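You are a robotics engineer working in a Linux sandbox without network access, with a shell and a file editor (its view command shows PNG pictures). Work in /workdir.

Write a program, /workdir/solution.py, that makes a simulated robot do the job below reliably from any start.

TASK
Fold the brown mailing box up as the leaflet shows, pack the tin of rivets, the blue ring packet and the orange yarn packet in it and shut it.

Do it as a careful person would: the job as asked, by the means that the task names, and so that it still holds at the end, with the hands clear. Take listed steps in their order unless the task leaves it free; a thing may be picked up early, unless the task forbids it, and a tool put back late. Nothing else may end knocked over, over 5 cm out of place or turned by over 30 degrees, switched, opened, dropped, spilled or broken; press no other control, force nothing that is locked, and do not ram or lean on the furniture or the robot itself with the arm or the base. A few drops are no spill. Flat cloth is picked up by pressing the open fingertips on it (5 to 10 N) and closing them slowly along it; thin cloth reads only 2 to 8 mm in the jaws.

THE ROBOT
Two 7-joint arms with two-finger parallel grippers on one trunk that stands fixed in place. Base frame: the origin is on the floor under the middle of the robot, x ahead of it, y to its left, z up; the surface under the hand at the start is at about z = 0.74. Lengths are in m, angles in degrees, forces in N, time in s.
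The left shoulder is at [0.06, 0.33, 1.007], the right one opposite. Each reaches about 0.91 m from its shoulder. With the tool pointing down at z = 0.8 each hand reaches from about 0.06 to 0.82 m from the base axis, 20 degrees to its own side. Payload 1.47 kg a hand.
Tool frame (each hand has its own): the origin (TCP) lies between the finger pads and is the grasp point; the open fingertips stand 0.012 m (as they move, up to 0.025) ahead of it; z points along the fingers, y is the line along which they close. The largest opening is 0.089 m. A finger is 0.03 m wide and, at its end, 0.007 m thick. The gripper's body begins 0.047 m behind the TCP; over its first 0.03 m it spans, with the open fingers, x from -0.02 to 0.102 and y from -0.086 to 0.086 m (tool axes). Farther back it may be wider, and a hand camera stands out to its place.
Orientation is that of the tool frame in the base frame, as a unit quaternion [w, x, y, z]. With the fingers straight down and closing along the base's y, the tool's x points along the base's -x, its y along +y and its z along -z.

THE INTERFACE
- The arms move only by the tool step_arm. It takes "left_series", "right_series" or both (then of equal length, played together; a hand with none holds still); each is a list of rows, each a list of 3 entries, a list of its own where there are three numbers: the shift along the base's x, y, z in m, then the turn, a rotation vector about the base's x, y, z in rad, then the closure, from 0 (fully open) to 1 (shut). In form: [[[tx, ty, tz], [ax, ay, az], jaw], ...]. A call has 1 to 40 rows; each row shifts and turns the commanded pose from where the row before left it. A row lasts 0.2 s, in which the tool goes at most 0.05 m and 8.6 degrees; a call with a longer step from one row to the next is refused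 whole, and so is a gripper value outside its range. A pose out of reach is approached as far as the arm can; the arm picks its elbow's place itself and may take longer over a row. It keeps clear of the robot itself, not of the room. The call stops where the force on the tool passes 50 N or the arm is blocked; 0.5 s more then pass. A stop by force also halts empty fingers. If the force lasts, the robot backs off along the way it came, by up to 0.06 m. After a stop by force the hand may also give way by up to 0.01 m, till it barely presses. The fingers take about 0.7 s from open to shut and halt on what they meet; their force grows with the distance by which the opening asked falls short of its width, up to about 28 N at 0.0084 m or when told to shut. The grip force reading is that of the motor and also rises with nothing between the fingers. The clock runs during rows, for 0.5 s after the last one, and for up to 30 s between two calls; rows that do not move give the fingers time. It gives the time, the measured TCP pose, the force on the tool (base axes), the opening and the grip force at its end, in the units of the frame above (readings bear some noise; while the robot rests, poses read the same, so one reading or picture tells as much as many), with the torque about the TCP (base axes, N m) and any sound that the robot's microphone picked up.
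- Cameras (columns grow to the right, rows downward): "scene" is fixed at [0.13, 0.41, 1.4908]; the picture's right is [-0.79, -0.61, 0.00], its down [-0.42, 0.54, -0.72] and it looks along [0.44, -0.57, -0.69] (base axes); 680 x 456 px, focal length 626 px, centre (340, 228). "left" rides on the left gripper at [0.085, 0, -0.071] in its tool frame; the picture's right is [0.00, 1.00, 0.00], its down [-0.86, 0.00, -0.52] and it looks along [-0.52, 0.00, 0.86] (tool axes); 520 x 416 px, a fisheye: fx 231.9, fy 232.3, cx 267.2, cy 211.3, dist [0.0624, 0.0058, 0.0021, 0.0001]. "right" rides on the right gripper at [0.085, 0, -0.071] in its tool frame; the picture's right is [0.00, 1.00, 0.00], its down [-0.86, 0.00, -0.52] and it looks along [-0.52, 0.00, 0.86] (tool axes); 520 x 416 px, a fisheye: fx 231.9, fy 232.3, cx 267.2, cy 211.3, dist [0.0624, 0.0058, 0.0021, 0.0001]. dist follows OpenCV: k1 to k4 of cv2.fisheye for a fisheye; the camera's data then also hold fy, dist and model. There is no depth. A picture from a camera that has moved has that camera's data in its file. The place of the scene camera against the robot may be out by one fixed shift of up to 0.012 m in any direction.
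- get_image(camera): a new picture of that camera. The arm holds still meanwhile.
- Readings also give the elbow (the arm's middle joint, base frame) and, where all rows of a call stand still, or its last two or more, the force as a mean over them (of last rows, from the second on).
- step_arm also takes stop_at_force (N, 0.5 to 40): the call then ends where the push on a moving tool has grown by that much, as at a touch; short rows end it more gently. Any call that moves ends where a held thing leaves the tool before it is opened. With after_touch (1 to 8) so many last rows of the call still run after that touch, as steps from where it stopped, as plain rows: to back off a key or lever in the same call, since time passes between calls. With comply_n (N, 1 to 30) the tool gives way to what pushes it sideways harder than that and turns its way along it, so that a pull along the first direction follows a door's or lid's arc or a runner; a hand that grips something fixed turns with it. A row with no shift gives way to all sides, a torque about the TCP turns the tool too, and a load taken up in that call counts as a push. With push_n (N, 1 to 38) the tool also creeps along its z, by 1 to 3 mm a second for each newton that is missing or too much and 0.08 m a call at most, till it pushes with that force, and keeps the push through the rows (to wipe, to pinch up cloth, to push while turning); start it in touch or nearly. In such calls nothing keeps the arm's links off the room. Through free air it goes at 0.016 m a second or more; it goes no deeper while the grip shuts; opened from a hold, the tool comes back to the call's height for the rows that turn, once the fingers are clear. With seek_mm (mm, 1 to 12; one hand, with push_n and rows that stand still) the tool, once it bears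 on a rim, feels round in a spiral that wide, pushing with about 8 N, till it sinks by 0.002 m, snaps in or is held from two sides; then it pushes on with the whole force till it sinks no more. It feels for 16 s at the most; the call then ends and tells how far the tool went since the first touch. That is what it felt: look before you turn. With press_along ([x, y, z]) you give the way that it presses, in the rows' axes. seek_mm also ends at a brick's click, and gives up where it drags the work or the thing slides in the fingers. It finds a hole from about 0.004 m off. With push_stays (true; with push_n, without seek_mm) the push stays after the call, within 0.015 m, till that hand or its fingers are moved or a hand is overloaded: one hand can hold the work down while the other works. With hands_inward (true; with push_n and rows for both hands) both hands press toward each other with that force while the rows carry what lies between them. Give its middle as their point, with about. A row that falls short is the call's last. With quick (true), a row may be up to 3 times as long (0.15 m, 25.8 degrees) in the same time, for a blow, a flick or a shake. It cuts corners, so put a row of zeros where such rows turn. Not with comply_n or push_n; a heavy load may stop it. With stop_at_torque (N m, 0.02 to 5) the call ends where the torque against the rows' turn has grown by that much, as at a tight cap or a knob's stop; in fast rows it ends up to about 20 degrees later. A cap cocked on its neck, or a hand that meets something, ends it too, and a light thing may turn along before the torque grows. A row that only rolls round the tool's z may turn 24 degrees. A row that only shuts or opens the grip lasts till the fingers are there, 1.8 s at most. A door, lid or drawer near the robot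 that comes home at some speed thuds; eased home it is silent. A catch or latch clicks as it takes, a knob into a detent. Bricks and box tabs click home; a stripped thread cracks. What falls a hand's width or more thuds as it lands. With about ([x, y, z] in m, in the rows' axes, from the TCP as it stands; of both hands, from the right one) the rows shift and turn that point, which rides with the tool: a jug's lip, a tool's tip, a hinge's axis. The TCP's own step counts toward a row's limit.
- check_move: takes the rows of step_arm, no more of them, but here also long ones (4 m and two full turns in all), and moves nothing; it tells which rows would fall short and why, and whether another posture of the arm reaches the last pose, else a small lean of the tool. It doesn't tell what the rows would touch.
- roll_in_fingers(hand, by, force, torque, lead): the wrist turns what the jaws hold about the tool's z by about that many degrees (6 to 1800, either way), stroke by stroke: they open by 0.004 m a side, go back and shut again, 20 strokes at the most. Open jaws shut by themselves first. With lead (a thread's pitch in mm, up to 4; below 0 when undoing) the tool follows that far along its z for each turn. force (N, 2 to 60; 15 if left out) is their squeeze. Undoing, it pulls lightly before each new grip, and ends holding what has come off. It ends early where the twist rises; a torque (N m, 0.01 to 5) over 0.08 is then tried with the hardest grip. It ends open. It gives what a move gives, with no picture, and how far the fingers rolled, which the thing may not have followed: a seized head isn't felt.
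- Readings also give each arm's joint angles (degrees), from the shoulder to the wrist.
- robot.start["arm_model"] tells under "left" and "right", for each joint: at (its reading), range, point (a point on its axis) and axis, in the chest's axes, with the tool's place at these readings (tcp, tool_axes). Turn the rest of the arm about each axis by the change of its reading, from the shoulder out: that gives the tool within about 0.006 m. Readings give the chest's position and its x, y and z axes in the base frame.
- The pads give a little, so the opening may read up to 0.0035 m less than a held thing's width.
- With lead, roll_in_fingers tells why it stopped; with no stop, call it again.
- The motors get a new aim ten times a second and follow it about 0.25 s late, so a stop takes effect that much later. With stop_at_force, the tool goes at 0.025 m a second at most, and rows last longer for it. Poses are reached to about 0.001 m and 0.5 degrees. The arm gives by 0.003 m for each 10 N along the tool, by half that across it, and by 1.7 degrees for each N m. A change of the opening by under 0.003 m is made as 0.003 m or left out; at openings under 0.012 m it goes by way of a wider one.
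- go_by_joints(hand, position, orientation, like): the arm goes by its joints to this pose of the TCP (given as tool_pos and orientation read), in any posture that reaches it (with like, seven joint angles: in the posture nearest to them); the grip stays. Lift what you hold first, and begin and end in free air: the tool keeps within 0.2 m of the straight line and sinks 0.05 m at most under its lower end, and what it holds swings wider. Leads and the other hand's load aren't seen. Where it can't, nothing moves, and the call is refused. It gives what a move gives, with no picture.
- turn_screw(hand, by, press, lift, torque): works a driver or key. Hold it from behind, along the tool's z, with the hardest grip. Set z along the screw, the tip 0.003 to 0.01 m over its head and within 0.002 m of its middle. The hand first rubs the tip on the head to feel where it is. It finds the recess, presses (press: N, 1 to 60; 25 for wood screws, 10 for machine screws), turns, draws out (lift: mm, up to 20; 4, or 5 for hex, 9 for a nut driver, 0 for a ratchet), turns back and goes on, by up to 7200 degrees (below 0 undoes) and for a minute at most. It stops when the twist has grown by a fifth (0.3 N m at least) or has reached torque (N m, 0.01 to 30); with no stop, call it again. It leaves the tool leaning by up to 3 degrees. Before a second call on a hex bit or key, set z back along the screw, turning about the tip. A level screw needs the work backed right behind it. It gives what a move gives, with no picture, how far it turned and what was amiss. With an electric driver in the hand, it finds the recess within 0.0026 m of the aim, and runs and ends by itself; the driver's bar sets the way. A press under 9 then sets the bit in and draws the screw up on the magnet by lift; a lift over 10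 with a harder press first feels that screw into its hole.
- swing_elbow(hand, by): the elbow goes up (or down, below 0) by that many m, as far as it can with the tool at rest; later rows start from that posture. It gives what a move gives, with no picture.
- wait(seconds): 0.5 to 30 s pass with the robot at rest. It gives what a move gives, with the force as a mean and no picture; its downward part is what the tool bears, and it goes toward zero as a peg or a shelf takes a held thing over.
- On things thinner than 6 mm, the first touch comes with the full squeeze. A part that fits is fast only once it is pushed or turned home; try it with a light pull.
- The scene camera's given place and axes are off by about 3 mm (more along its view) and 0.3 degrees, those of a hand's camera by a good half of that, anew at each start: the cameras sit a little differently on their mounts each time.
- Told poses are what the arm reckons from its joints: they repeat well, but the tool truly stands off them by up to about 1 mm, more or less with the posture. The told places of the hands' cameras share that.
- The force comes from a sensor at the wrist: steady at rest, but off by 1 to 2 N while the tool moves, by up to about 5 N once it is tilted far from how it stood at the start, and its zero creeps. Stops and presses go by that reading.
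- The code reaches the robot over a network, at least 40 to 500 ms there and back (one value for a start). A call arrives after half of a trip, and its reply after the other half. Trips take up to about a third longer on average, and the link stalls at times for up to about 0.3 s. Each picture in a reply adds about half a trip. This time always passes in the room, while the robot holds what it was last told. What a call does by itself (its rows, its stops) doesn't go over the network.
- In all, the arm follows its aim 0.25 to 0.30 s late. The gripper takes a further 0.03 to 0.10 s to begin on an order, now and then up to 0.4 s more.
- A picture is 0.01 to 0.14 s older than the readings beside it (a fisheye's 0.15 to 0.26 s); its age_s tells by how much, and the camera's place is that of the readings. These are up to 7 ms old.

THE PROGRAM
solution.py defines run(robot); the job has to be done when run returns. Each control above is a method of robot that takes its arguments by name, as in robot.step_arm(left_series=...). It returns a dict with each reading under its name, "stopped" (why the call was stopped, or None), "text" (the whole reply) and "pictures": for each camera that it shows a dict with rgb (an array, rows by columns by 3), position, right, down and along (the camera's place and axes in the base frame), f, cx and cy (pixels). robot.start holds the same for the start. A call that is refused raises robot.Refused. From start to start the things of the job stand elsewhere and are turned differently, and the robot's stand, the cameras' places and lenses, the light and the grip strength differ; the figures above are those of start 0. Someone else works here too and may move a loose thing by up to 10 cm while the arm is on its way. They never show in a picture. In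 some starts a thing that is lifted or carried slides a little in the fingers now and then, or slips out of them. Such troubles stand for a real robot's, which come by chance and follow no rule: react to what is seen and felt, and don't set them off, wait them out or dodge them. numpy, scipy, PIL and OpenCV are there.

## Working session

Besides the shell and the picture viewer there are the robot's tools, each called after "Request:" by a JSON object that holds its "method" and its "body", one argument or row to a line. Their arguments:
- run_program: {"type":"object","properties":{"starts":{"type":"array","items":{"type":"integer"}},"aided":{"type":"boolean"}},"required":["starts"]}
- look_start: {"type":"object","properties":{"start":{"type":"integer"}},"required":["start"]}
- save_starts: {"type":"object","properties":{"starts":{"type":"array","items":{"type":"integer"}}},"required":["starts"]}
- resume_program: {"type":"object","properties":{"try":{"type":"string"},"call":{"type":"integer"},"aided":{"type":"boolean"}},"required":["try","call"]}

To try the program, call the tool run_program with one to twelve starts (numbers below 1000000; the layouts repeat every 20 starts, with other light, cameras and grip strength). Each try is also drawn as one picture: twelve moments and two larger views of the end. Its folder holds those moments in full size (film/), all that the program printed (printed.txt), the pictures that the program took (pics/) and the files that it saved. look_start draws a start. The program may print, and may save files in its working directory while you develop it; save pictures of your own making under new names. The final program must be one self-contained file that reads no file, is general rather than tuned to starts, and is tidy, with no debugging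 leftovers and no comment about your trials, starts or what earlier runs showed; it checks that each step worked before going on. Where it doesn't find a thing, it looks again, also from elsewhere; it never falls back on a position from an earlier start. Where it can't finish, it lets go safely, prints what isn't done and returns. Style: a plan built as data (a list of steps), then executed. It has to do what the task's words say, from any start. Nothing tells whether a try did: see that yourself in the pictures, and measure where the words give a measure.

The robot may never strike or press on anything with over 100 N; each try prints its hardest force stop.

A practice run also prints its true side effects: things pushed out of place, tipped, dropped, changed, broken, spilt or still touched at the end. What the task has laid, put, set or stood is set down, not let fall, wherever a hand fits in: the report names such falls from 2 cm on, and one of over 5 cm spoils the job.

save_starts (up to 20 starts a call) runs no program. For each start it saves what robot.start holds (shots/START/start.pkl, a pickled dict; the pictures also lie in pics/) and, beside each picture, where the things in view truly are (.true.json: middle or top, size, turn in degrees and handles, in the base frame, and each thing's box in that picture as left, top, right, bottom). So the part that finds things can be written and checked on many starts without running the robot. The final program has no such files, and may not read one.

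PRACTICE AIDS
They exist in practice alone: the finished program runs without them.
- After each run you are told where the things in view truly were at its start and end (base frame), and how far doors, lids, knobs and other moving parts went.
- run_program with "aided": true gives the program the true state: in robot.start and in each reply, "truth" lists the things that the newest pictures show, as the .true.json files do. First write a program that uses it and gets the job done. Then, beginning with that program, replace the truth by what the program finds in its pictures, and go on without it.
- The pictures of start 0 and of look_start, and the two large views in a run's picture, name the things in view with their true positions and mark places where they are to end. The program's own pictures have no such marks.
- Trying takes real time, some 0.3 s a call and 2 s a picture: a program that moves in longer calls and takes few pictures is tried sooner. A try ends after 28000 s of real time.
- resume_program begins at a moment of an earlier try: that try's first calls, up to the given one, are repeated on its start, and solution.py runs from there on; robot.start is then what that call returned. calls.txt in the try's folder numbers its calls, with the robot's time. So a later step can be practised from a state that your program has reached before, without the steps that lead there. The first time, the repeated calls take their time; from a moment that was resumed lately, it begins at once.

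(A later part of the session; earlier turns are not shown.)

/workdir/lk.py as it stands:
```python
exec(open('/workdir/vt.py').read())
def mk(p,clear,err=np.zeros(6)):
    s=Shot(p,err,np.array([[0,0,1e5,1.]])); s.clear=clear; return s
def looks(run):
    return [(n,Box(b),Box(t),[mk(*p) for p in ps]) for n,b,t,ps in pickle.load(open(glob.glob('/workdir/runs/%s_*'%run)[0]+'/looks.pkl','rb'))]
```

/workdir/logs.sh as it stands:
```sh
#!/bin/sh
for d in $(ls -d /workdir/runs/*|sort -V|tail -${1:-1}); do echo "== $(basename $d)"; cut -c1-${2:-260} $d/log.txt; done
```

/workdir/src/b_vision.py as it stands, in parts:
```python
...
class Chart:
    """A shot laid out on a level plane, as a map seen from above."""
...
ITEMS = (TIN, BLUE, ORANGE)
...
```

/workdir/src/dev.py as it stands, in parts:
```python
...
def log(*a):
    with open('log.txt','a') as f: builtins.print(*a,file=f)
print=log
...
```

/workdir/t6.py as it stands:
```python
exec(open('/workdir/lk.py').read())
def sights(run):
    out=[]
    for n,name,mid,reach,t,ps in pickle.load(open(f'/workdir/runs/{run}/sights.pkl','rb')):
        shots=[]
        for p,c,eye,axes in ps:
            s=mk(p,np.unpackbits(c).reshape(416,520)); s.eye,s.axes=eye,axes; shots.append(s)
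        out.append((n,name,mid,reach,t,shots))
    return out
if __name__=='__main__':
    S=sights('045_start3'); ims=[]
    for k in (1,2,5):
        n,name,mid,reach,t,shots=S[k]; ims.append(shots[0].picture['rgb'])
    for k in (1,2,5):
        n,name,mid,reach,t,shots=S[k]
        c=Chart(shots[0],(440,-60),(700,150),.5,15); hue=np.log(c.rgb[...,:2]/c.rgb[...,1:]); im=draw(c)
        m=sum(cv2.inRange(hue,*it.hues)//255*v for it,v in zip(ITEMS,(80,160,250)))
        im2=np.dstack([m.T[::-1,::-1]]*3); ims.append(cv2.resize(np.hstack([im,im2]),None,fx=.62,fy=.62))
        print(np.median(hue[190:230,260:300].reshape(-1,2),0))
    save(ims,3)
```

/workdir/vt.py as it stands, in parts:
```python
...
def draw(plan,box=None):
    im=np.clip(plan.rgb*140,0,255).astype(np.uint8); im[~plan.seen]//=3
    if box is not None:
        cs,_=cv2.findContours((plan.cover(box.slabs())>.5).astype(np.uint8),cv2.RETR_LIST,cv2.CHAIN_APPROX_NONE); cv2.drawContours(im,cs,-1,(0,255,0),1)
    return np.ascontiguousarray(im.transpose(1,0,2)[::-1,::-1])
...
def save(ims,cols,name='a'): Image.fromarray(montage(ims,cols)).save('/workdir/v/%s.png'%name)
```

Request:
{"method": "run_program", "body": {
  "starts": [0,3,4,7,8,9,15,17],
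  "aided": true
}}

```text
start 0: the program ran to its end; ended at 498 s after 227 calls; force stops 1, the hardest at 50 N; side effects: none; picture: runs/046_start0/film.png
truly, at the start (base frame, m): brown mailing box middle [0.569, -0.113, 0.741], turned 158.0 degrees; tin of rivets middle [0.588, 0.152, 0.754], turned -38.0 degrees; brown mailing box inside top [0.568, -0.114, 0.743], turned 158.0 degrees; blue ring packet middle [0.638, 0.215, 0.754], turned -38.0 degrees; orange yarn packet middle [0.686, 0.276, 0.754], turned -38.0 degrees; brown mailing box right back ear middle [0.441, -0.167, 0.741], turned to 0.0 degrees (shut 90.0, open 0.0); brown mailing box back wall middle [0.532, -0.205, 0.741], turned to -0.0 degrees (shut 90.0, open 0.0); brown mailing box right lid wing middle [0.413, -0.262, 0.741], turned to 0.0 degrees (shut 90.0, open 0.0); brown mailing box right side middle [0.477, -0.076, 0.741], turned to 0.0 degrees (shut 90.0, open 0.0); brown mailing box lid middle [0.497, -0.292, 0.741], turned to 0.0 degrees (shut 90.0, open 0.0); small picking board middle [0.638, 0.215, 0.743], turned -38.0 degrees; brown mailing box left back ear middle [0.624, -0.241, 0.741], turned to 0.0 degrees (shut 90.0, open 0.0); brown mailing box left lid wing middle [0.579, -0.328, 0.741], turned to 0.0 degrees (shut 90.0, open 0.0); brown mailing box lid flap middle [0.464, -0.375, 0.741], turned to 0.0 degrees (shut 90.0, open 0.0); brown mailing box right front ear middle [0.515, 0.019, 0.741], turned to -0.0 degrees (shut 90.0, open 0.0); brown mailing box left side middle [0.661, -0.149, 0.741], turned to -0.0 degrees (shut 90.0, open 0.0)
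truly, at the end (base frame, m): brown mailing box middle [0.555, -0.198, 0.742], turned 177.0 degrees; tin of rivets middle [0.588, 0.152, 0.754], turned -38.0 degrees; brown mailing box inside top [0.555, -0.2, 0.743], turned 177.0 degrees; blue ring packet middle [0.638, 0.215, 0.754], turned -38.0 degrees; orange yarn packet middle [0.686, 0.276, 0.754], turned -38.0 degrees; brown mailing box inner wall middle [0.56, -0.114, 0.797], turned to 66.3 degrees (shut 90.0, open 0.0); brown mailing box wall top middle [0.561, -0.096, 0.782], turned to 25.4 degrees (shut 90.0, open 0.0); brown mailing box front wall middle [0.56, -0.109, 0.76], turned to 54.9 degrees (shut 90.0, open 0.0); brown mailing box right back ear middle [0.492, -0.27, 0.77], turned to 86.1 degrees (shut 90.0, open 0.0); brown mailing box right front ear middle [0.503, -0.116, 0.771], turned to 77.9 degrees (shut 90.0, open 0.0); brown mailing box left front ear middle [0.616, -0.123, 0.772], turned to 77.9 degrees (shut 90.0, open 0.0); brown mailing box left back ear middle [0.61, -0.277, 0.771], turned to 86.6 degrees (shut 90.0, open 0.0); brown mailing box back wall middle [0.549, -0.298, 0.741], turned to -0.0 degrees (shut 90.0, open 0.0); brown mailing box right side middle [0.472, -0.194, 0.763], turned to 73.3 degrees (shut 90.0, open 0.0); brown mailing box left side middle [0.638, -0.203, 0.763], turned to 71.8 degrees (shut 90.0, open 0.0); brown mailing box lid middle [0.543, -0.391, 0.741], turned to 0.0 degrees (shut 90.0, open 0.0)
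truly, parts that move: brown mailing box right back ear turns from 90 (shut) to 0 (open) degrees: 0 at the start, 0 to 153.3 on the way, 86.1 at the end; brown mailing box back wall turns from 90 (shut) to 0 (open) degrees: -0 at the start, -1.5 to 0.2 on the way, -0 at the end; brown mailing box right lid wing turns from 90 (shut) to 0 (open) degrees: 0 at the start, 0 to 0.2 on the way, 0.2 at the end; brown mailing box right side turns from 90 (shut) to 0 (open) degrees: 0 at the start, 0 to 124.3 on the way, 73.3 at the end; brown mailing box lid turns from 90 (shut) to 0 (open) degrees: 0 at the start, -0.6 to 0 on the way, 0 at the end; brown mailing box left back ear turns from 90 (shut) to 0 (open) degrees: 0 at the start, 0 to 151.1 on the way, 86.6 at the end; brown mailing box left lid wing turns from 90 (shut) to 0 (open) degrees: 0 at the start, 0 to 0.2 on the way, 0.2 at the end; brown mailing box lid flap turns from 90 (shut) to 0 (open) degrees: 0 at the start, 0 to 0.2 on the way, 0.2 at the end

start 3: the program ran to its end; ended at 322 s after 175 calls; force stops 0; side effects: spares box is still touched; picture: runs/046_start3/film.png
truly, at the start (base frame, m): brown mailing box middle [0.424, -0.256, 0.741], turned -177.0 degrees; tin of rivets middle [0.501, 0.041, 0.754], turned -88.0 degrees; brown mailing box inside top [0.424, -0.258, 0.743], turned -177.0 degrees; blue ring packet middle [0.581, 0.045, 0.754], turned -88.0 degrees; orange yarn packet middle [0.659, 0.048, 0.754], turned -88.0 degrees; small picking board middle [0.581, 0.045, 0.743], turned -88.0 degrees; brown mailing box inner wall middle [0.416, -0.106, 0.741], turned to 0.0 degrees (shut 90.0, open 0.0); brown mailing box wall top middle [0.417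, -0.131, 0.741], turned to -0.0 degrees (shut 90.0, open 0.0); red club t-shirt middle [0.511, 0.328, 0.77], its own corners (two of the hem, then the upper outer ends) [[0.477, 0.312, 0.747], [0.504, 0.31, 0.741], [0.569, 0.242, 0.741], [0.483, 0.428, 0.741]], the middle of its top edge [0.554, 0.354, 0.741], 21% lying open; brown mailing box left front ear middle [0.517, -0.15, 0.741], turned to -0.0 degrees (shut 90.0, open 0.0); brown mailing box front wall middle [0.418, -0.157, 0.741], turned to -0.0 degrees (shut 90.0, open 0.0); brown mailing box right side middle [0.325, -0.262, 0.741], turned to -0.0 degrees (shut 90.0, open 0.0); brown mailing box back wall middle [0.429, -0.356, 0.741], turned to -0.0 degrees (shut 90.0, open 0.0); brown mailing box right front ear middle [0.319, -0.16, 0.741], turned to -0.0 degrees (shut 90.0, open 0.0); brown mailing box right back ear middle [0.33, -0.36, 0.741], turned to 0.0 degrees (shut 90.0, open 0.0); brown mailing box left side middle [0.523, -0.251, 0.741], turned to -0.0 degrees (shut 90.0, open 0.0)
truly, at the end (base frame, m): brown mailing box middle [0.407, -0.221, 0.741], turned -177.0 degrees; tin of rivets middle [0.501, 0.041, 0.754], turned -88.0 degrees; brown mailing box inside top [0.407, -0.223, 0.743], turned -177.0 degrees; blue ring packet middle [0.581, 0.045, 0.754], turned -88.0 degrees; orange yarn packet middle [0.659, 0.048, 0.754], turned -88.0 degrees; brown mailing box wall top middle [0.401, -0.096, 0.742], turned to -0.9 degrees (shut 90.0, open 0.0); brown mailing box back wall middle [0.412, -0.321, 0.741], turned to 0.1 degrees (shut 90.0, open 0.0); brown mailing box left back ear middle [0.471, -0.292, 0.771], turned to 89.4 degrees (shut 90.0, open 0.0); brown mailing box front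 wall middle [0.403, -0.122, 0.742], turned to 0.9 degrees (shut 90.0, open 0.0); brown mailing box right back ear middle [0.351, -0.298, 0.771], turned to 89.5 degrees (shut 90.0, open 0.0); brown mailing box inner wall middle [0.4, -0.071, 0.742], turned to -1.0 degrees (shut 90.0, open 0.0); brown mailing box left front ear middle [0.461, -0.141, 0.772], turned to 79.7 degrees (shut 90.0, open 0.0); brown mailing box right front ear middle [0.346, -0.145, 0.772], turned to 77.5 degrees (shut 90.0, open 0.0); brown mailing box left side middle [0.491, -0.218, 0.763], turned to 69.8 degrees (shut 90.0, open 0.0); brown mailing box right side middle [0.323, -0.225, 0.763], turned to 71.2 degrees (shut 90.0, open 0.0); brown mailing box lid middle [0.416, -0.415, 0.742], turned to -0.1 degrees (shut 90.0, open 0.0)
truly, parts that move: brown mailing box inner wall turns from 90 (shut) to 0 (open) degrees: 0 at the start, -1 to 8.6 on the way, -1 at the end; brown mailing box wall top turns from 90 (shut) to 0 (open) degrees: -0 at the start, -0.9 to 9.5 on the way, -0.9 at the end; brown mailing box left front ear turns from 90 (shut) to 0 (open) degrees: -0 at the start, -0 to 138.8 on the way, 79.7 at the end; brown mailing box front wall turns from 90 (shut) to 0 (open) degrees: -0 at the start, -0 to 10.4 on the way, 0.9 at the end; brown mailing box right side turns from 90 (shut) to 0 (open) degrees: -0 at the start, -0 to 126.3 on the way, 71.2 at the end; brown mailing box back wall turns from 90 (shut) to 0 (open) degrees: -0 at the start, -0 to 0.2 on the way, 0.1 at the end; brown mailing box right front ear turns from 90 (shut) to 0 (open) degrees: -0 at the start, -0 to 134.9 on the way, 77.5 at the end; brown mailing box right back ear turns from 90 (shut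) to 0 (open) degrees: 0 at the start, 0 to 152.4 on the way, 89.5 at the end

start 4: the program ran to its end; ended at 114 s after 57 calls; force stops 0; side effects: none; picture: runs/046_start4/film.png
truly, at the start (base frame, m): brown mailing box middle [0.665, -0.262, 0.741], turned -173.0 degrees; tin of rivets middle [0.517, 0.032, 0.754], turned -40.0 degrees; brown mailing box inside top [0.665, -0.263, 0.743], turned -173.0 degrees; blue ring packet middle [0.569, 0.093, 0.754], turned -40.0 degrees; orange yarn packet middle [0.619, 0.153, 0.754], turned -40.0 degrees; small picking board middle [0.569, 0.093, 0.743], turned -40.0 degrees; brown mailing box right front ear middle [0.553, -0.174, 0.741], turned to -0.0 degrees (shut 90.0, open 0.0); brown mailing box right side middle [0.566, -0.275, 0.741], turned to -0.0 degrees (shut 90.0, open 0.0); brown mailing box right back ear middle [0.579, -0.372, 0.741], turned to 0.0 degrees (shut 90.0, open 0.0); brown mailing box front wall middle [0.652, -0.163, 0.741], turned to -0.0 degrees (shut 90.0, open 0.0); brown mailing box inner wall middle [0.645, -0.112, 0.741], turned to 0.0 degrees (shut 90.0, open 0.0); brown mailing box wall top middle [0.648, -0.138, 0.741], turned to -0.0 degrees (shut 90.0, open 0.0); red club t-shirt middle [0.661, 0.428, 0.77], its own corners (two of the hem, then the upper outer ends) [[0.627, 0.413, 0.747], [0.654, 0.41, 0.741], [0.719, 0.342, 0.741], [0.633, 0.528, 0.741]], the middle of its top edge [0.703, 0.454, 0.741], 21% lying open; brown mailing box right lid wing middle [0.602, -0.468, 0.741], turned to 0.0 degrees (shut 90.0, open 0.0); brown mailing box back wall middle [0.677, -0.36, 0.741], turned to -0.0 degrees (shut 90.0, open 0.0)
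truly, at the end (base frame, m): brown mailing box middle [0.551, -0.237, 0.741], turned -177.0 degrees; tin of rivets middle [0.517, 0.032, 0.754], turned -40.0 degrees; brown mailing box inside top [0.551, -0.238, 0.743], turned -177.0 degrees; blue ring packet middle [0.569, 0.093, 0.754], turned -40.0 degrees; orange yarn packet middle [0.619, 0.153, 0.754], turned -40.0 degrees; brown mailing box back wall middle [0.556, -0.336, 0.741], turned to 0.0 degrees (shut 90.0, open 0.0); brown mailing box inner wall middle [0.544, -0.086, 0.742], turned to 0.0 degrees (shut 90.0, open 0.0); brown mailing box wall top middle [0.545, -0.112, 0.742], turned to 0.0 degrees (shut 90.0, open 0.0); brown mailing box front wall middle [0.546, -0.138, 0.742], turned to 0.1 degrees (shut 90.0, open 0.0); brown mailing box lid middle [0.56, -0.43, 0.741], turned to -0.0 degrees (shut 90.0, open 0.0); brown mailing box right back ear middle [0.457, -0.34, 0.742], turned to 0.3 degrees (shut 90.0, open 0.0); brown mailing box right front ear middle [0.447, -0.14, 0.742], turned to 0.2 degrees (shut 90.0, open 0.0); brown mailing box right lid wing middle [0.471, -0.437, 0.742], turned to 0.2 degrees (shut 90.0, open 0.0); brown mailing box left back ear middle [0.655, -0.331, 0.742], turned to 0.2 degrees (shut 90.0, open 0.0); brown mailing box left front ear middle [0.645, -0.13, 0.742], turned to 0.1 degrees (shut 90.0, open 0.0); brown mailing box left lid wing middle [0.649, -0.428, 0.742], turned to 0.2 degrees (shut 90.0, open 0.0)
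truly, parts that move: brown mailing box right front ear turns from 90 (shut) to 0 (open) degrees: -0 at the start, -0 to 0.2 on the way, 0.2 at the end; brown mailing box right side turns from 90 (shut) to 0 (open) degrees: -0 at the start, -0 to 0.2 on the way, 0.2 at the end; brown mailing box right back ear turns from 90 (shut) to 0 (open) degrees: 0 at the start, 0 to 0.3 on the way, 0.3 at the end; brown mailing box front wall turns from 90 (shut) to 0 (open) degrees: -0 at the start, -0 to 0.1 on the way, 0.1 at the end; brown mailing box inner wall turns from 90 (shut) to 0 (open) degrees: 0 at the start, 0 to 0 on the way, 0 at the end; brown mailing box wall top turns from 90 (shut) to 0 (open) degrees: -0 at the start, -0 to -0 on the way, 0 at the end; brown mailing box right lid wing turns from 90 (shut) to 0 (open) degrees: 0 at the start, 0 to 0.2 on the way, 0.2 at the end; brown mailing box back wall turns from 90 (shut) to 0 (open) degrees: -0 at the start, -0 to -0 on the way, 0 at the end

start 7: the program ran to its end; ended at 52 s after 28 calls; force stops 2, the hardest at 50 N; side effects: spares box is still touched; spares box lid is still touched; picture: runs/046_start7/film.png
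truly, at the start (base frame, m): brown mailing box middle [0.41, -0.202, 0.741], turned 147.0 degrees; tin of rivets middle [0.501, 0.096, 0.754], turned 36.0 degrees; brown mailing box inside top [0.41, -0.204, 0.743], turned 147.0 degrees; blue ring packet middle [0.454, 0.16, 0.754], turned 36.0 degrees; orange yarn packet middle [0.407, 0.223, 0.754], turned 36.0 degrees; brown mailing box front wall middle [0.464, -0.119, 0.741], turned to -0.0 degrees (shut 90.0, open 0.0); brown mailing box left side middle [0.494, -0.256, 0.741], turned to -0.0 degrees (shut 90.0, open 0.0); brown mailing box right side middle [0.327, -0.149, 0.741], turned to 0.0 degrees (shut 90.0, open 0.0); brown mailing box wall top middle [0.478, -0.097, 0.741], turned to -0.0 degrees (shut 90.0, open 0.0); brown mailing box back wall middle [0.357, -0.286, 0.741], turned to -0.0 degrees (shut 90.0, open 0.0); brown mailing box left front ear middle [0.549, -0.17, 0.741], turned to -0.0 degrees (shut 90.0, open 0.0); brown mailing box right front ear middle [0.382, -0.063, 0.741], turned to -0.0 degrees (shut 90.0, open 0.0); brown mailing box inner wall middle [0.492, -0.076, 0.741], turned to 0.0 degrees (shut 90.0, open 0.0); brown mailing box left back ear middle [0.441, -0.339, 0.741], turned to 0.0 degrees (shut 90.0, open 0.0); brown mailing box right back ear middle [0.274, -0.232, 0.741], turned to 0.0 degrees (shut 90.0, open 0.0); small picking board middle [0.454, 0.16, 0.743], turned 36.0 degrees
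truly, at the end (base frame, m): brown mailing box middle [0.422, -0.21, 0.741], turned 170.0 degrees; tin of rivets middle [0.501, 0.096, 0.754], turned 36.0 degrees; brown mailing box inside top [0.422, -0.212, 0.743], turned 170.0 degrees; blue ring packet middle [0.454, 0.16, 0.754], turned 36.0 degrees; orange yarn packet middle [0.407, 0.223, 0.754], turned 36.0 degrees; brown mailing box lid middle [0.388, -0.4, 0.741], turned to 0.0 degrees (shut 90.0, open 0.0); brown mailing box left lid wing middle [0.475, -0.419, 0.742], turned to 0.3 degrees (shut 90.0, open 0.0); brown mailing box front wall middle [0.44, -0.112, 0.742], turned to 0.0 degrees (shut 90.0, open 0.0); brown mailing box right side middle [0.325, -0.192, 0.742], turned to 0.1 degrees (shut 90.0, open 0.0); brown mailing box back wall middle [0.405, -0.308, 0.741], turned to -0.0 degrees (shut 90.0, open 0.0); brown mailing box lid flap middle [0.372, -0.488, 0.742], turned to 0.5 degrees (shut 90.0, open 0.0); brown mailing box wall top middle [0.445, -0.087, 0.742], turned to -0.0 degrees (shut 90.0, open 0.0); brown mailing box left back ear middle [0.502, -0.325, 0.742], turned to 0.2 degrees (shut 90.0, open 0.0); brown mailing box left side middle [0.52, -0.228, 0.742], turned to 0.1 degrees (shut 90.0, open 0.0); brown mailing box right lid wing middle [0.3, -0.387, 0.742], turned to 0.4 degrees (shut 90.0, open 0.0); brown mailing box right front ear middle [0.343, -0.092, 0.742], turned to 0.0 degrees (shut 90.0, open 0.0)
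truly, parts that move: brown mailing box front wall turns from 90 (shut) to 0 (open) degrees: -0 at the start, -0 to -0 on the way, 0 at the end; brown mailing box left side turns from 90 (shut) to 0 (open) degrees: -0 at the start, -0 to 0.1 on the way, 0.1 at the end; brown mailing box right side turns from 90 (shut) to 0 (open) degrees: 0 at the start, 0 to 0.1 on the way, 0.1 at the end; brown mailing box wall top turns from 90 (shut) to 0 (open) degrees: -0 at the start, -0 to -0 on the way, -0 at the end; brown mailing box back wall turns from 90 (shut) to 0 (open) degrees: -0 at the start, -0 to -0 on the way, -0 at the end; brown mailing box left front ear turns from 90 (shut) to 0 (open) degrees: -0 at the start, -0 to -0 on the way, 0 at the end; brown mailing box right front ear turns from 90 (shut) to 0 (open) degrees: -0 at the start, -0 to -0 on the way, 0 at the end; brown mailing box inner wall turns from 90 (shut) to 0 (open) degrees: 0 at the start, 0 to 0 on the way, -0 at the end

start 8: the program ran to its end; ended at 87 s after 46 calls; force stops 0; side effects: none; picture: runs/046_start8/film.png
truly, at the start (base frame, m): brown mailing box middle [0.619, -0.349, 0.741], turned -176.0 degrees; tin of rivets middle [0.646, 0.077, 0.754], turned 95.0 degrees; brown mailing box inside top [0.619, -0.351, 0.743], turned -176.0 degrees; blue ring packet middle [0.567, 0.071, 0.754], turned 95.0 degrees; orange yarn packet middle [0.489, 0.064, 0.754], turned 95.0 degrees; brown mailing box right front ear middle [0.513, -0.254, 0.741], turned to -0.0 degrees (shut 90.0, open 0.0); small picking board middle [0.567, 0.071, 0.743], turned 95.0 degrees; brown mailing box right side middle [0.52, -0.356, 0.741], turned to -0.0 degrees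 (shut 90.0, open 0.0); brown mailing box right back ear middle [0.527, -0.454, 0.741], turned to 0.0 degrees (shut 90.0, open 0.0); brown mailing box front wall middle [0.612, -0.25, 0.741], turned to -0.0 degrees (shut 90.0, open 0.0); brown mailing box wall top middle [0.611, -0.224, 0.741], turned to -0.0 degrees (shut 90.0, open 0.0); brown mailing box inner wall middle [0.609, -0.199, 0.741], turned to 0.0 degrees (shut 90.0, open 0.0); brown mailing box back wall middle [0.625, -0.448, 0.741], turned to -0.0 degrees (shut 90.0, open 0.0); red club t-shirt middle [0.611, 0.328, 0.77], its own corners (two of the hem, then the upper outer ends) [[0.577, 0.312, 0.747], [0.604, 0.31, 0.741], [0.669, 0.242, 0.741], [0.583, 0.428, 0.741]], the middle of its top edge [0.654, 0.354, 0.741], 21% lying open; brown mailing box right lid wing middle [0.543, -0.551, 0.741], turned to 0.0 degrees (shut 90.0, open 0.0); brown mailing box left front ear middle [0.711, -0.241, 0.741], turned to -0.0 degrees (shut 90.0, open 0.0)
truly, at the end (base frame, m): brown mailing box middle [0.503, -0.203, 0.742], turned -177.0 degrees; tin of rivets middle [0.646, 0.077, 0.754], turned 95.0 degrees; brown mailing box inside top [0.503, -0.205, 0.743], turned -177.0 degrees; blue ring packet middle [0.567, 0.071, 0.754], turned 95.0 degrees; orange yarn packet middle [0.489, 0.064, 0.754], turned 95.0 degrees; brown mailing box back wall middle [0.508, -0.302, 0.742], turned to -0.0 degrees (shut 90.0, open 0.0); brown mailing box inner wall middle [0.494, -0.053, 0.742], turned to 0.0 degrees (shut 90.0, open 0.0); brown mailing box wall top middle [0.496, -0.078, 0.742], turned to 0.0 degrees (shut 90.0, open 0.0); brown mailing box front wall middle [0.497, -0.104, 0.742], turned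 to 0.0 degrees (shut 90.0, open 0.0); brown mailing box lid middle [0.514, -0.396, 0.741], turned to 0.0 degrees (shut 90.0, open 0.0); brown mailing box right back ear middle [0.41, -0.307, 0.742], turned to 0.2 degrees (shut 90.0, open 0.0); brown mailing box right front ear middle [0.398, -0.107, 0.742], turned to 0.0 degrees (shut 90.0, open 0.0); brown mailing box left back ear middle [0.607, -0.296, 0.742], turned to 0.1 degrees (shut 90.0, open 0.0); brown mailing box right lid wing middle [0.425, -0.404, 0.742], turned to 0.4 degrees (shut 90.0, open 0.0); brown mailing box left front ear middle [0.596, -0.096, 0.742], turned to 0.0 degrees (shut 90.0, open 0.0); brown mailing box left lid wing middle [0.603, -0.394, 0.742], turned to 0.4 degrees (shut 90.0, open 0.0)
truly, parts that move: brown mailing box right front ear turns from 90 (shut) to 0 (open) degrees: -0 at the start, -0 to -0 on the way, 0 at the end; brown mailing box right side turns from 90 (shut) to 0 (open) degrees: -0 at the start, -0 to 0.3 on the way, 0.3 at the end; brown mailing box right back ear turns from 90 (shut) to 0 (open) degrees: 0 at the start, 0 to 0.2 on the way, 0.2 at the end; brown mailing box front wall turns from 90 (shut) to 0 (open) degrees: -0 at the start, -0 to -0 on the way, 0 at the end; brown mailing box wall top turns from 90 (shut) to 0 (open) degrees: -0 at the start, -0 to -0 on the way, 0 at the end; brown mailing box inner wall turns from 90 (shut) to 0 (open) degrees: 0 at the start, 0 to 0 on the way, 0 at the end; brown mailing box back wall turns from 90 (shut) to 0 (open) degrees: -0 at the start, -0 to -0 on the way, -0 at the end; brown mailing box right lid wing turns from 90 (shut) to 0 (open) degrees: 0 at the start, 0 to 0.4 on the way, 0.4 at the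 end

start 9: the program ran to its end; ended at 720 s after 383 calls; force stops 0; side effects: none; picture: runs/046_start9/film.png
truly, at the start (base frame, m): brown mailing box middle [0.402, -0.054, 0.741], turned 178.0 degrees; tin of rivets middle [0.366, 0.262, 0.754], turned -78.0 degrees; brown mailing box inside top [0.402, -0.056, 0.743], turned 178.0 degrees; blue ring packet middle [0.444, 0.278, 0.754], turned -78.0 degrees; orange yarn packet middle [0.521, 0.294, 0.754], turned -78.0 degrees; brown mailing box left side middle [0.501, -0.058, 0.741], turned to 0.0 degrees (shut 90.0, open 0.0); brown mailing box left front ear middle [0.504, 0.044, 0.741], turned to -0.0 degrees (shut 90.0, open 0.0); brown mailing box front wall middle [0.405, 0.045, 0.741], turned to -0.0 degrees (shut 90.0, open 0.0); brown mailing box wall top middle [0.406, 0.071, 0.741], turned to -0.0 degrees (shut 90.0, open 0.0); brown mailing box inner wall middle [0.407, 0.096, 0.741], turned to 0.0 degrees (shut 90.0, open 0.0); box folding leaflet middle [0.702, -0.088, 0.873], turned -94.0 degrees; brown mailing box left back ear middle [0.497, -0.157, 0.741], turned to 0.0 degrees (shut 90.0, open 0.0); small picking board middle [0.444, 0.278, 0.743], turned -78.0 degrees; brown mailing box back wall middle [0.398, -0.154, 0.741], turned to -0.0 degrees (shut 90.0, open 0.0); brown mailing box right side middle [0.303, -0.051, 0.741], turned to 0.0 degrees (shut 90.0, open 0.0); brown mailing box right front ear middle [0.306, 0.051, 0.741], turned to -0.0 degrees (shut 90.0, open 0.0)
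truly, at the end (base frame, m): brown mailing box middle [0.407, -0.037, 0.741], turned -179.0 degrees; tin of rivets middle [0.441, -0.061, 0.751], turned -179.0 degrees; brown mailing box inside top [0.407, -0.038, 0.743], turned -179.0 degrees; blue ring packet middle [0.375, -0.058, 0.751], turned -178.0 degrees; orange yarn packet middle [0.414, 0.076, 0.748], turned -88.0 degrees; brown mailing box lid flap middle [0.411, -0.25, 0.882], turned to 66.6 degrees (shut 90.0, open 0.0); brown mailing box wall top middle [0.405, 0.037, 0.787], turned to 90.4 degrees (shut 90.0, open 0.0); brown mailing box front wall middle [0.405, 0.04, 0.764], turned to 89.4 degrees (shut 90.0, open 0.0); brown mailing box inner wall middle [0.405, 0.033, 0.764], turned to 88.7 degrees (shut 90.0, open 0.0); brown mailing box left front ear middle [0.453, 0.038, 0.764], turned to 89.6 degrees (shut 90.0, open 0.0); brown mailing box lid middle [0.41, -0.201, 0.818], turned to -0.0 degrees (shut 90.0, open 0.0); brown mailing box left lid wing middle [0.48, -0.191, 0.833], turned to 95.3 degrees (shut 90.0, open 0.0); brown mailing box right lid wing middle [0.34, -0.194, 0.833], turned to 96.9 degrees (shut 90.0, open 0.0); brown mailing box left side middle [0.483, -0.035, 0.764], turned to 89.2 degrees (shut 90.0, open 0.0); brown mailing box right side middle [0.33, -0.038, 0.764], turned to 89.2 degrees (shut 90.0, open 0.0); brown mailing box left back ear middle [0.459, -0.11, 0.764], turned to 87.9 degrees (shut 90.0, open 0.0)
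truly, parts that move: brown mailing box left side turns from 90 (shut) to 0 (open) degrees: 0 at the start, 0 to 126.4 on the way, 89.2 at the end; brown mailing box left front ear turns from 90 (shut) to 0 (open) degrees: -0 at the start, -0 to 136.8 on the way, 89.6 at the end; brown mailing box front wall turns from 90 (shut) to 0 (open) degrees: -0 at the start, -0 to 93.7 on the way, 89.4 at the end; brown mailing box wall top turns from 90 (shut) to 0 (open) degrees: -0 at the start, -0 to 97.8 on the way, 90.4 at the end; brown mailing box inner wall turns from 90 (shut) to 0 (open) degrees: 0 at the start, 0 to 109.7 on the way, 88.7 at the end; brown mailing box left back ear turns from 90 (shut) to 0 (open) degrees: 0 at the start, 0 to 151.5 on the way, 87.9 at the end; brown mailing box back wall turns from 90 (shut) to 0 (open) degrees: -0 at the start, -0.1 to 91.4 on the way, 41 at the end; brown mailing box right side turns from 90 (shut) to 0 (open) degrees: 0 at the start, 0 to 123.2 on the way, 89.2 at the end

start 15: the program ran to its end; ended at 94 s after 51 calls; force stops 0; side effects: none; picture: runs/046_start15/film.png
truly, at the start (base frame, m): brown mailing box middle [0.416, -0.178, 0.741], turned 148.0 degrees; tin of rivets middle [0.42, 0.246, 0.754], turned 146.0 degrees; brown mailing box inside top [0.415, -0.179, 0.743], turned 148.0 degrees; blue ring packet middle [0.376, 0.179, 0.754], turned 146.0 degrees; orange yarn packet middle [0.333, 0.114, 0.754], turned 146.0 degrees; small picking board middle [0.376, 0.179, 0.743], turned 146.0 degrees; brown mailing box front wall middle [0.468, -0.093, 0.741], turned to -0.0 degrees (shut 90.0, open 0.0); brown mailing box wall top middle [0.481, -0.071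, 0.741], turned to -0.0 degrees (shut 90.0, open 0.0); brown mailing box left side middle [0.5, -0.23, 0.741], turned to 0.0 degrees (shut 90.0, open 0.0); brown mailing box right side middle [0.331, -0.126, 0.741], turned to 0.0 degrees (shut 90.0, open 0.0); brown mailing box left front ear middle [0.553, -0.143, 0.741], turned to -0.0 degrees (shut 90.0, open 0.0); brown mailing box inner wall middle [0.495, -0.049, 0.741], turned to 0.0 degrees (shut 90.0, open 0.0); brown mailing box right front ear middle [0.385, -0.039, 0.741], turned to -0.0 degrees (shut 90.0, open 0.0); brown mailing box back wall middle [0.364, -0.262, 0.741], turned to -0.0 degrees (shut 90.0, open 0.0); brown mailing box left back ear middle [0.448, -0.313, 0.741], turned to 0.0 degrees (shut 90.0, open 0.0); brown mailing box right back ear middle [0.28, -0.21, 0.741], turned to 0.0 degrees (shut 90.0, open 0.0)
truly, at the end (base frame, m): brown mailing box middle [0.416, -0.153, 0.741], turned 178.0 degrees; tin of rivets middle [0.42, 0.246, 0.754], turned 146.0 degrees; brown mailing box inside top [0.416, -0.155, 0.743], turned 178.0 degrees; blue ring packet middle [0.376, 0.179, 0.754], turned 146.0 degrees; orange yarn packet middle [0.333, 0.114, 0.754], turned 146.0 degrees; brown mailing box inner wall middle [0.42, -0.002, 0.742], turned to -0.0 degrees (shut 90.0, open 0.0); brown mailing box wall top middle [0.419, -0.028, 0.742], turned to -0.0 degrees (shut 90.0, open 0.0); brown mailing box back wall middle [0.413, -0.252, 0.741], turned to 0.0 degrees (shut 90.0, open 0.0); brown mailing box front wall middle [0.419, -0.054, 0.742], turned to 0.1 degrees (shut 90.0, open 0.0); brown mailing box lid middle [0.41, -0.346, 0.741], turned to 0.0 degrees (shut 90.0, open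 0.0); brown mailing box right back ear middle [0.314, -0.249, 0.742], turned to 0.1 degrees (shut 90.0, open 0.0); brown mailing box right front ear middle [0.32, -0.048, 0.742], turned to 0.1 degrees (shut 90.0, open 0.0); brown mailing box right lid wing middle [0.321, -0.347, 0.742], turned to 0.5 degrees (shut 90.0, open 0.0); brown mailing box left back ear middle [0.512, -0.254, 0.742], turned to 0.2 degrees (shut 90.0, open 0.0); brown mailing box left front ear middle [0.518, -0.054, 0.742], turned to 0.1 degrees (shut 90.0, open 0.0); brown mailing box left lid wing middle [0.499, -0.352, 0.742], turned to 0.4 degrees (shut 90.0, open 0.0)
truly, parts that move: brown mailing box front wall turns from 90 (shut) to 0 (open) degrees: -0 at the start, -0 to 0.1 on the way, 0.1 at the end; brown mailing box wall top turns from 90 (shut) to 0 (open) degrees: -0 at the start, -0 to -0 on the way, -0 at the end; brown mailing box left side turns from 90 (shut) to 0 (open) degrees: 0 at the start, 0 to 0.2 on the way, 0.2 at the end; brown mailing box right side turns from 90 (shut) to 0 (open) degrees: 0 at the start, 0 to 0.2 on the way, 0.2 at the end; brown mailing box left front ear turns from 90 (shut) to 0 (open) degrees: -0 at the start, -0 to 0.1 on the way, 0.1 at the end; brown mailing box inner wall turns from 90 (shut) to 0 (open) degrees: 0 at the start, 0 to 0 on the way, -0 at the end; brown mailing box right front ear turns from 90 (shut) to 0 (open) degrees: -0 at the start, -0 to 0.1 on the way, 0.1 at the end; brown mailing box back wall turns from 90 (shut) to 0 (open) degrees: -0 at the start, -0 to -0 on the way, 0 at the end

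start 17: the program ran to its end; ended at 100 s after 48 calls; force stops 0; side effects: none; picture: runs/046_start17/film.png
truly, at the start (base frame, m): brown mailing box middle [0.561, -0.275, 0.741], turned -159.0 degrees; tin of rivets middle [0.52, 0.025, 0.754], turned -8.0 degrees; brown mailing box inside top [0.561, -0.277, 0.743], turned -159.0 degrees; blue ring packet middle [0.531, 0.104, 0.754], turned -8.0 degrees; orange yarn packet middle [0.541, 0.182, 0.754], turned -8.0 degrees; brown mailing box right side middle [0.468, -0.311, 0.741], turned to -0.0 degrees (shut 90.0, open 0.0); brown mailing box right front ear middle [0.431, -0.216, 0.741], turned to -0.0 degrees (shut 90.0, open 0.0); brown mailing box front wall middle [0.525, -0.183, 0.741], turned to -0.0 degrees (shut 90.0, open 0.0); brown mailing box right back ear middle [0.504, -0.403, 0.741], turned to 0.0 degrees (shut 90.0, open 0.0); brown mailing box wall top middle [0.515, -0.159, 0.741], turned to -0.0 degrees (shut 90.0, open 0.0); brown mailing box back wall middle [0.597, -0.368, 0.741], turned to -0.0 degrees (shut 90.0, open 0.0); brown mailing box inner wall middle [0.506, -0.135, 0.741], turned to 0.0 degrees (shut 90.0, open 0.0); small picking board middle [0.531, 0.104, 0.743], turned -8.0 degrees; brown mailing box left side middle [0.653, -0.239, 0.741], turned to -0.0 degrees (shut 90.0, open 0.0); brown mailing box left front ear middle [0.616, -0.144, 0.741], turned to -0.0 degrees (shut 90.0, open 0.0); brown mailing box right lid wing middle [0.549, -0.49, 0.741], turned to 0.0 degrees (shut 90.0, open 0.0)
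truly, at the end (base frame, m): brown mailing box middle [0.501, -0.236, 0.742], turned -177.0 degrees; tin of rivets middle [0.52, 0.025, 0.754], turned -8.0 degrees; brown mailing box inside top [0.502, -0.237, 0.743], turned -177.0 degrees; blue ring packet middle [0.531, 0.104, 0.754], turned -8.0 degrees; orange yarn packet middle [0.541, 0.182, 0.754], turned -8.0 degrees; brown mailing box inner wall middle [0.494, -0.085, 0.742], turned to -0.0 degrees (shut 90.0, open 0.0); brown mailing box wall top middle [0.495, -0.111, 0.742], turned to -0.0 degrees (shut 90.0, open 0.0); brown mailing box back wall middle [0.506, -0.335, 0.742], turned to -0.0 degrees (shut 90.0, open 0.0); brown mailing box front wall middle [0.497, -0.137, 0.742], turned to 0.0 degrees (shut 90.0, open 0.0); brown mailing box lid middle [0.511, -0.429, 0.742], turned to -0.0 degrees (shut 90.0, open 0.0); brown mailing box right back ear middle [0.408, -0.339, 0.742], turned to 0.2 degrees (shut 90.0, open 0.0); brown mailing box right front ear middle [0.398, -0.139, 0.742], turned to 0.0 degrees (shut 90.0, open 0.0); brown mailing box right lid wing middle [0.422, -0.436, 0.742], turned to 0.4 degrees (shut 90.0, open 0.0); brown mailing box left back ear middle [0.605, -0.329, 0.742], turned to 0.2 degrees (shut 90.0, open 0.0); brown mailing box left front ear middle [0.595, -0.129, 0.742], turned to 0.0 degrees (shut 90.0, open 0.0); brown mailing box left lid wing middle [0.6, -0.427, 0.742], turned to 0.6 degrees (shut 90.0, open 0.0)
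truly, parts that move: brown mailing box right side turns from 90 (shut) to 0 (open) degrees: -0 at the start, -0 to 0.2 on the way, 0.2 at the end; brown mailing box right front ear turns from 90 (shut) to 0 (open) degrees: -0 at the start, -0 to -0 on the way, 0 at the end; brown mailing box front wall turns from 90 (shut) to 0 (open) degrees: -0 at the start, -0 to -0 on the way, 0 at the end; brown mailing box right back ear turns from 90 (shut) to 0 (open) degrees: 0 at the start, 0 to 0.2 on the way, 0.2 at the end; brown mailing box wall top turns from 90 (shut) to 0 (open) degrees: -0 at the start, -0 to -0 on the way, -0 at the end; brown mailing box back wall turns from 90 (shut) to 0 (open) degrees: -0 at the start, -0 to -0 on the way, -0 at the end; brown mailing box inner wall turns from 90 (shut) to 0 (open) degrees: 0 at the start, 0 to 0 on the way, -0 at the end; brown mailing box left side turns from 90 (shut) to 0 (open) degrees: -0 at the start, -0 to 0.2 on the way, 0.2 at the end
```

```bash
cd /workdir; ./logs.sh 8 200 | grep -v -e mount -e '^0 find' | sed 's/ j4.*|/ |/'
```

```text
== 046_start0
1 ank within reach @8 t83 [563 -118 177] ag[1.0, 0.99, 1.0] cl96 F6/14 | err[ 2.8 -1.4] -0.0 
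2 rate the cameras @41 t111 [561 -117 177] ag[0.99, 1.0, 1.0, 1.0] cl114 F0/0 | err[ 0.7 -0.6] -0.2 
3 up the near side @57 t172 [557 -115 179] ag[1.0] cl21 F29/16 | err[0.7 0.1] -0.2 ns=73
4  up the far side @85 t232 [554 -113 178] ag[1.0] cl24 F32/15 | err[ 0.2 -0.1] -0.1 ns=73 fs=72
5 in the back ears @113 t292 [555 -113 178] ag[0.99] cl53 F19/1 | err[ 1.1 -0. ] -0.1 ns=69 fs=66/71 nbe=90/83 fbe=89
6 n the front ears @136 t346 [554 -114 178] ag[1.0] cl70 F1/20 | err[ 0.9 -0.5] 0.1 ns=70 fs=68 nfe=78 ffe=78 nbe=90/83 fbe=89
7 p the front wall @159 t400 [553 -113 178] ag[0.97] cl15 F10/23 | err[ 0.6 -0.4] 0.2 ns=67/72 fs=67 nfe=78 ffe=78 nbe=90/83 fbe=89 fw=54 wt=3/7
    @191 ['stopped in row 29 (left hand): the force on the tool passed its limit at 50 N (the readings are from after the stop); the commanded pose is now the measured one']
Could not roll the front over and lock its tabs: stopped in row 29 (left hand): the force on the tool passed its limit at 50 N (the readings are from after the stop); the commanded pose is now the mea
Could not roll the front over and lock its tabs: the inner wall did not come up to the slots
8 nd lock its tabs @184 t498 [551 -191 176] ag[0.96] cl25 F15/19 | err[-4.7  6.5] 0.6 ns=73 fs=72 nfe=78 ffe=78 nbe=86 fbe=87 fw=55/73 wt=25/7 iw=66/0
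GAVE UP
== 046_start3
1 ank within reach @8 t36 [414 -229 181] ag[0.93] cl70 F6/9 | err[ 0.6 -0.7] 0.3 
2 rate the cameras @19 t59 [414 -229 181] ag[0.98, 0.96, 0.92, 1.0] cl114 F1/0 | err[ 0.6 -0.8] 0.1 
3 up the near side @35 t113 [409 -226 183] ag[1.0] cl23 F28/17 | err[ 0.4 -1.2] 0.2 ns=74
4  up the far side @63 t164 [410 -224 182] ag[1.0] cl26 F30/14 | err[ 0.7 -0.8] 0.1 ns=74 fs=73
5 in the back ears @91 t217 [411 -223 182] ag[0.99] cl57 F18/1 | err[ 1.9 -1.5] 0.6 ns=71 fs=69 nbe=90/84 fbe=90
6 n the front ears @114 t265 [410 -224 182] ag[1.0] cl66 F1/27 | err[ 1.  -1.7] 0.6 ns=71 fs=70 nfe=78 ffe=80 nbe=90/84 fbe=90
Could not fold up the front wall: the panel's edge slipped off the finger
Could not fold up the front wall: the panel's edge slipped off the finger
7 p the front wall @137 t322 [408 -223 182] ag[1.0] cl80 F12/24 | err[ 1.4 -1.6] 0.5 ns=71 fs=70 nfe=78 ffe=80 nbe=90/84 fbe=89 fw=1/-4 wt=-1/10
GAVE UP
== 046_start4
1 ank within reach @8 t78 [552 -237 183] ag[0.99, 1.0, 1.0] cl92 F5/7 | err[1.2 0.2] -0.3 
    @45 ['left hand out of reach, approached as far as the arm can: row 10 (row 10: joint 7 at its end (1 is at the shoulder); short by 0.0 m and 7.0 degrees)']
Could not calibrate the cameras: a pose was out of reach
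    @57 ['left hand out of reach, approached as far as the arm can: row 10 (row 10: joint 7 at its end (1 is at the shoulder); short by 0.0 m and 8.0 degrees)']
Could not calibrate the cameras: a pose was out of reach
2 rate the cameras @39 t114 [551 -237 182] ag[1.0, 1.0, 1.0] cl113 F1/1 | err[0.3 0.1] 0.3 
GAVE UP
== 046_start7
    @15 ['stopped in row 9 (right hand): the force on the tool passed its limit at 50 N (the readings are from after the stop); the commanded pose is now the measured one']
Could not bring the blank within reach: stopped in row 9 (right hand): the force on the tool passed its limit at 50 N (the readings are from after the stop); the commanded pose is now the measured one
    @28 ['stopped in row 9 (right hand): the force on the tool passed its limit at 50 N (the readings are from after the stop); the commanded pose is now the measured one']
Could not bring the blank within reach: stopped in row 9 (right hand): the force on the tool passed its limit at 50 N (the readings are from after the stop); the commanded pose is now the measured one
1 ank within reach @8 t52 [421 -206 157] ag[0.99] cl83 F2/3 | err[-2.7  3.3] 12.7 
GAVE UP
== 046_start8
1 ank within reach @8 t55 [504 -201 184] ag[0.98, 0.97] cl88 F6/8 | err[1.6 2. ] -0.6 
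    @34 ['left hand out of reach, approached as far as the arm can: row 11 (row 11: joint 7 at its end (1 is at the shoulder); short by 0.002 m and 8.0 degrees)']
Could not calibrate the cameras: a pose was out of reach
    @46 ['left hand out of reach, approached as far as the arm can: row 11 (row 11: joint 7 at its end (1 is at the shoulder); short by 0.0 m and 8.0 degrees)']
Could not calibrate the cameras: a pose was out of reach
2 rate the cameras @28 t87 [501 -203 183] ag[0.99, 0.96, 0.99] cl113 F0/0 | err[-2.3  0.3] 0.1 
GAVE UP
== 046_start9
1 ank within reach @8 t36 [414 -42 180] ag[0.99] cl75 F9/15 | err[-0.4  1. ] 0.3 
2 rate the cameras @19 t61 [413 -42 180] ag[0.99, 0.99, 0.99, 1.0] cl114 F0/0 | err[-0.6  0.6] -0.1 
3 up the near side @35 t116 [412 -41 182] ag[1.0] cl18 F29/16 | err[-0.   0.6] -0.2 ns=72
4  up the far side @63 t171 [411 -41 181] ag[1.0] cl24 F30/15 | err[-0.5  0.2] -0.3 ns=72 fs=74
5 in the back ears @91 t224 [411 -40 181] ag[0.99] cl56 F21/1 | err[1.1 0.6] -0.1 ns=69 fs=69/73 nbe=91/86 fbe=89
6 n the front ears @114 t274 [410 -41 181] ag[1.0] cl70 F1/20 | err[-0.1  0.3] -0.3 ns=69 fs=71 nfe=79 ffe=79 nbe=91/86 fbe=89
7 p the front wall @137 t322 [409 -41 181] ag[0.99] cl16 F10/23 | err[0.4 0.3] -0.3 ns=69 fs=70 nfe=79 ffe=79 nbe=91/86 fbe=89 fw=52 wt=11
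    @178 ['stopped in row 4 (left hand): the held thing left the tool; the commanded pose is now the measured one']
    @189 ['heard: click, click']
8 nd lock its tabs @162 t389 [409 -37 182] ag[1.0] cl35 F31/14 | err[-0.4 -0.2] -0.4 nbe=89 fbe=88 fw=89
9 lid within reach @193 t389 [409 -37 182] ag[] cl999 F0/0 | err[-0.4 -0.2] -0.4 nbe=89 fbe=88 fw=89
10 se the back wall @193 t432 [410 -39 181] ag[1.0] cl71 F15/26 | err[0.3 0.1] -0.3 nbe=90 fbe=88 fw=89 tilt=40
11 up the near wing @212 t488 [406 -37 182] ag[1.0] cl8 F28/16 | err[0.5 0.9] 0.1 nbe=90 fbe=88 fw=89 nw=97 tilt=39
12  up the far wing @240 t542 [407 -35 182] ag[1.0] cl12 F30/15 | err[0.1 2. ] -0.4 nbe=90 fbe=88 fw=89 nw=97 fw=95 tilt=39
13 p the lid's flap @268 t587 [406 -34 182] ag[1.0] cl16 F30/15 | err[0.3 2.3] -0.4 nbe=90 fbe=88 fw=89 nw=97 fw=95 flap=67/61 tilt=39
14 et the tray down @296 t601 [407 -36 182] ag[0.99] cl146 F2/1 | err[ 0.5 -0.1] -0.3 nbe=90 fbe=88 fw=89 bw=41 nw=97 fw=95 flap=67/61
15 he tin of rivets @303 t635 [406 -36 182] ag[0.98] cl97 F3/1 | err[ 0.4 -0.2] -0.3 nbe=90 fbe=88 fw=89 bw=41 nw=97 fw=95 flap=67/61 t[-34  25  11]
      see blue 420 none
      see blue 420 [441. 284.] y104 m0.10 err[ 3.1 -6.2] z14 y102 t0
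16 blue ring packet @323 t672 [407 -36 182] ag[0.98] cl100 F1/1 | err[-0.2  0.5] -0.5 nbe=90 fbe=88 fw=89 bw=41 nw=97 fw=95 flap=67/61 t[-34  25  11] b[32 20 11]
    @360 ['stopped in row 3 (left hand): the held thing left the tool; the commanded pose is now the measured one']
Could not pack the orange yarn packet: the orange yarn packet is not between the fingers
      see oran 420 none
      see oran 420 none
      see oran 420 none
      see oran 140 none
Could not pack the orange yarn packet: the orange yarn packet is no longer where it was seen
17 ange yarn packet @347 t720 [407 -36 182] ag[0.97] cl146 F3/1 | err[-0.1  0.7] -0.5 nbe=90 fbe=88 fw=89 bw=41 nw=97 fw=95 flap=67/61 t[-34  25  11] b[32 20 11]
GAVE UP
== 046_start15
1 ank within reach @8 t77 [417 -153 178] ag[1.0, 0.99, 1.0] cl74 F9/19 | err[ 0.6 -0.1] -0.2 
    @47 ['left hand out of reach, approached as far as the arm can: row 13 (row 13: joint 7 at its end (1 is at the shoulder); short by 0.0 m and 8.0 degrees)']
Could not calibrate the cameras: a pose was out of reach
    @51 ['left hand out of reach, approached as far as the arm can: row 1 (row 1: joint 7 at its end (1 is at the shoulder); short by 0.0 m and 8.0 degrees)']
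Could not calibrate the cameras: a pose was out of reach
2 rate the cameras @41 t94 [415 -154 178] ag[0.98] cl112 F0/1 | err[-0.5 -0.7] 0.1 
GAVE UP
== 046_start17
1 ank within reach @8 t65 [503 -234 183] ag[0.96, 0.96] cl83 F7/9 | err[1.8 1.6] -0.1 
    @36 ['left hand out of reach, approached as far as the arm can: row 10 (row 10: joint 7 at its end (1 is at the shoulder); short by 0.0 m and 6.0 degrees)']
Could not calibrate the cameras: a pose was out of reach
    @48 ['left hand out of reach, approached as far as the arm can: row 10 (row 10: joint 7 at its end (1 is at the shoulder); short by 0.0 m and 6.0 degrees)']
Could not calibrate the cameras: a pose was out of reach
2 rate the cameras @30 t100 [499 -234 183] ag[0.98, 0.96, 0.98] cl113 F1/1 | err[-2.1  1.7] -0.1 
GAVE UP
```

```bash
cd /workdir
sed -n 9,16p runs/046_start7/calls.txt | cut -c1-200; sed -n 355,383p runs/046_start9/calls.txt | cut -c1-150; ls runs/046_start7/film; cat > t10.py <<'E'
exec(open('/workdir/t6.py').read().split("if __name__")[0])
S=sights('046_start9'); ims=[]
for k in range(len(S)): print(k,S[k][:4])
for k in (-5,-4,-2,-1):
    n,name,mid,reach,t,shots=S[k]; ims.append(shots[0].picture['rgb'])
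for k in (-5,-4,-2,-1):
    n,name,mid,reach,t,shots=S[k]
    c=Chart(shots[0],(320,-120),(520,140),.5,15); hue=np.log(c.rgb[...,:2]/c.rgb[...,1:]); im=draw(c)
    m=sum(cv2.inRange(hue,*it.hues)//255*v for it,v in zip(ITEMS,(80,160,250)))
    im2=np.dstack([m.T[::-1,::-1]]*3); ims.append(cv2.resize(np.vstack([im,im2]),None,fx=.52,fy=.52))
save(ims,4); Image.open('v/a.png').resize((1560,624)).save('v/a.png')
E
python t10.py | tail -8
```

```text
9 15.7 s step_arm
10 18.7 s step_arm
11 20.3 s step_arm
12 23.6 s step_arm
13 25.1 s step_arm
14 28.4 s step_arm
15 30.8 s step_arm
16 32.7 s step_arm
355 685.2 s step_arm
356 687.3 s step_arm
357 688.3 s step_arm
358 691.0 s step_arm
359 692.3 s step_arm
360 693.4 s step_arm
361 694.6 s step_arm
362 696.1 s step_arm
363 697.2 s step_arm
364 698.2 s step_arm
365 701.5 s step_arm
366 701.6 s get_image
367 701.9 s get_image
368 703.8 s step_arm
369 705.6 s step_arm
370 705.7 s get_image
371 706.0 s get_image
372 707.4 s step_arm
373 709.4 s step_arm
374 709.5 s get_image
375 709.8 s get_image
376 711.1 s step_arm
377 713.7 s step_arm
378 713.8 s get_image
379 714.1 s get_image
380 715.4 s step_arm
381 718.7 s step_arm
382 720.1 s step_arm
383 720.3 s get_image
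00_0s.png
01_7s.png
02_13s.png
03_13s.png
04_19s.png
05_25s.png
06_31s.png
07_36s.png
08_42s.png
09_42s.png
10_50s.png
11_52s.png
9 (347, 'orange yarn packet', array([462.,  50.,   0.]), 420)
10 (351, 'orange yarn packet', array([520.88, 298.58,   0.  ]), 140)
11 (353, 'orange yarn packet', array([521.71, 293.35,   0.  ]), 140)
12 (367, 'orange yarn packet', array([462.,  50.,   0.]), 420)
13 (371, 'orange yarn packet', array([462.,  50.,   0.]), 420)
14 (375, 'orange yarn packet', array([462.,  50.,   0.]), 420)
15 (379, 'orange yarn packet', array([462.,  50.,   0.]), 420)
16 (383, 'orange yarn packet', array([415.,  73.,   0.]), 140)
```

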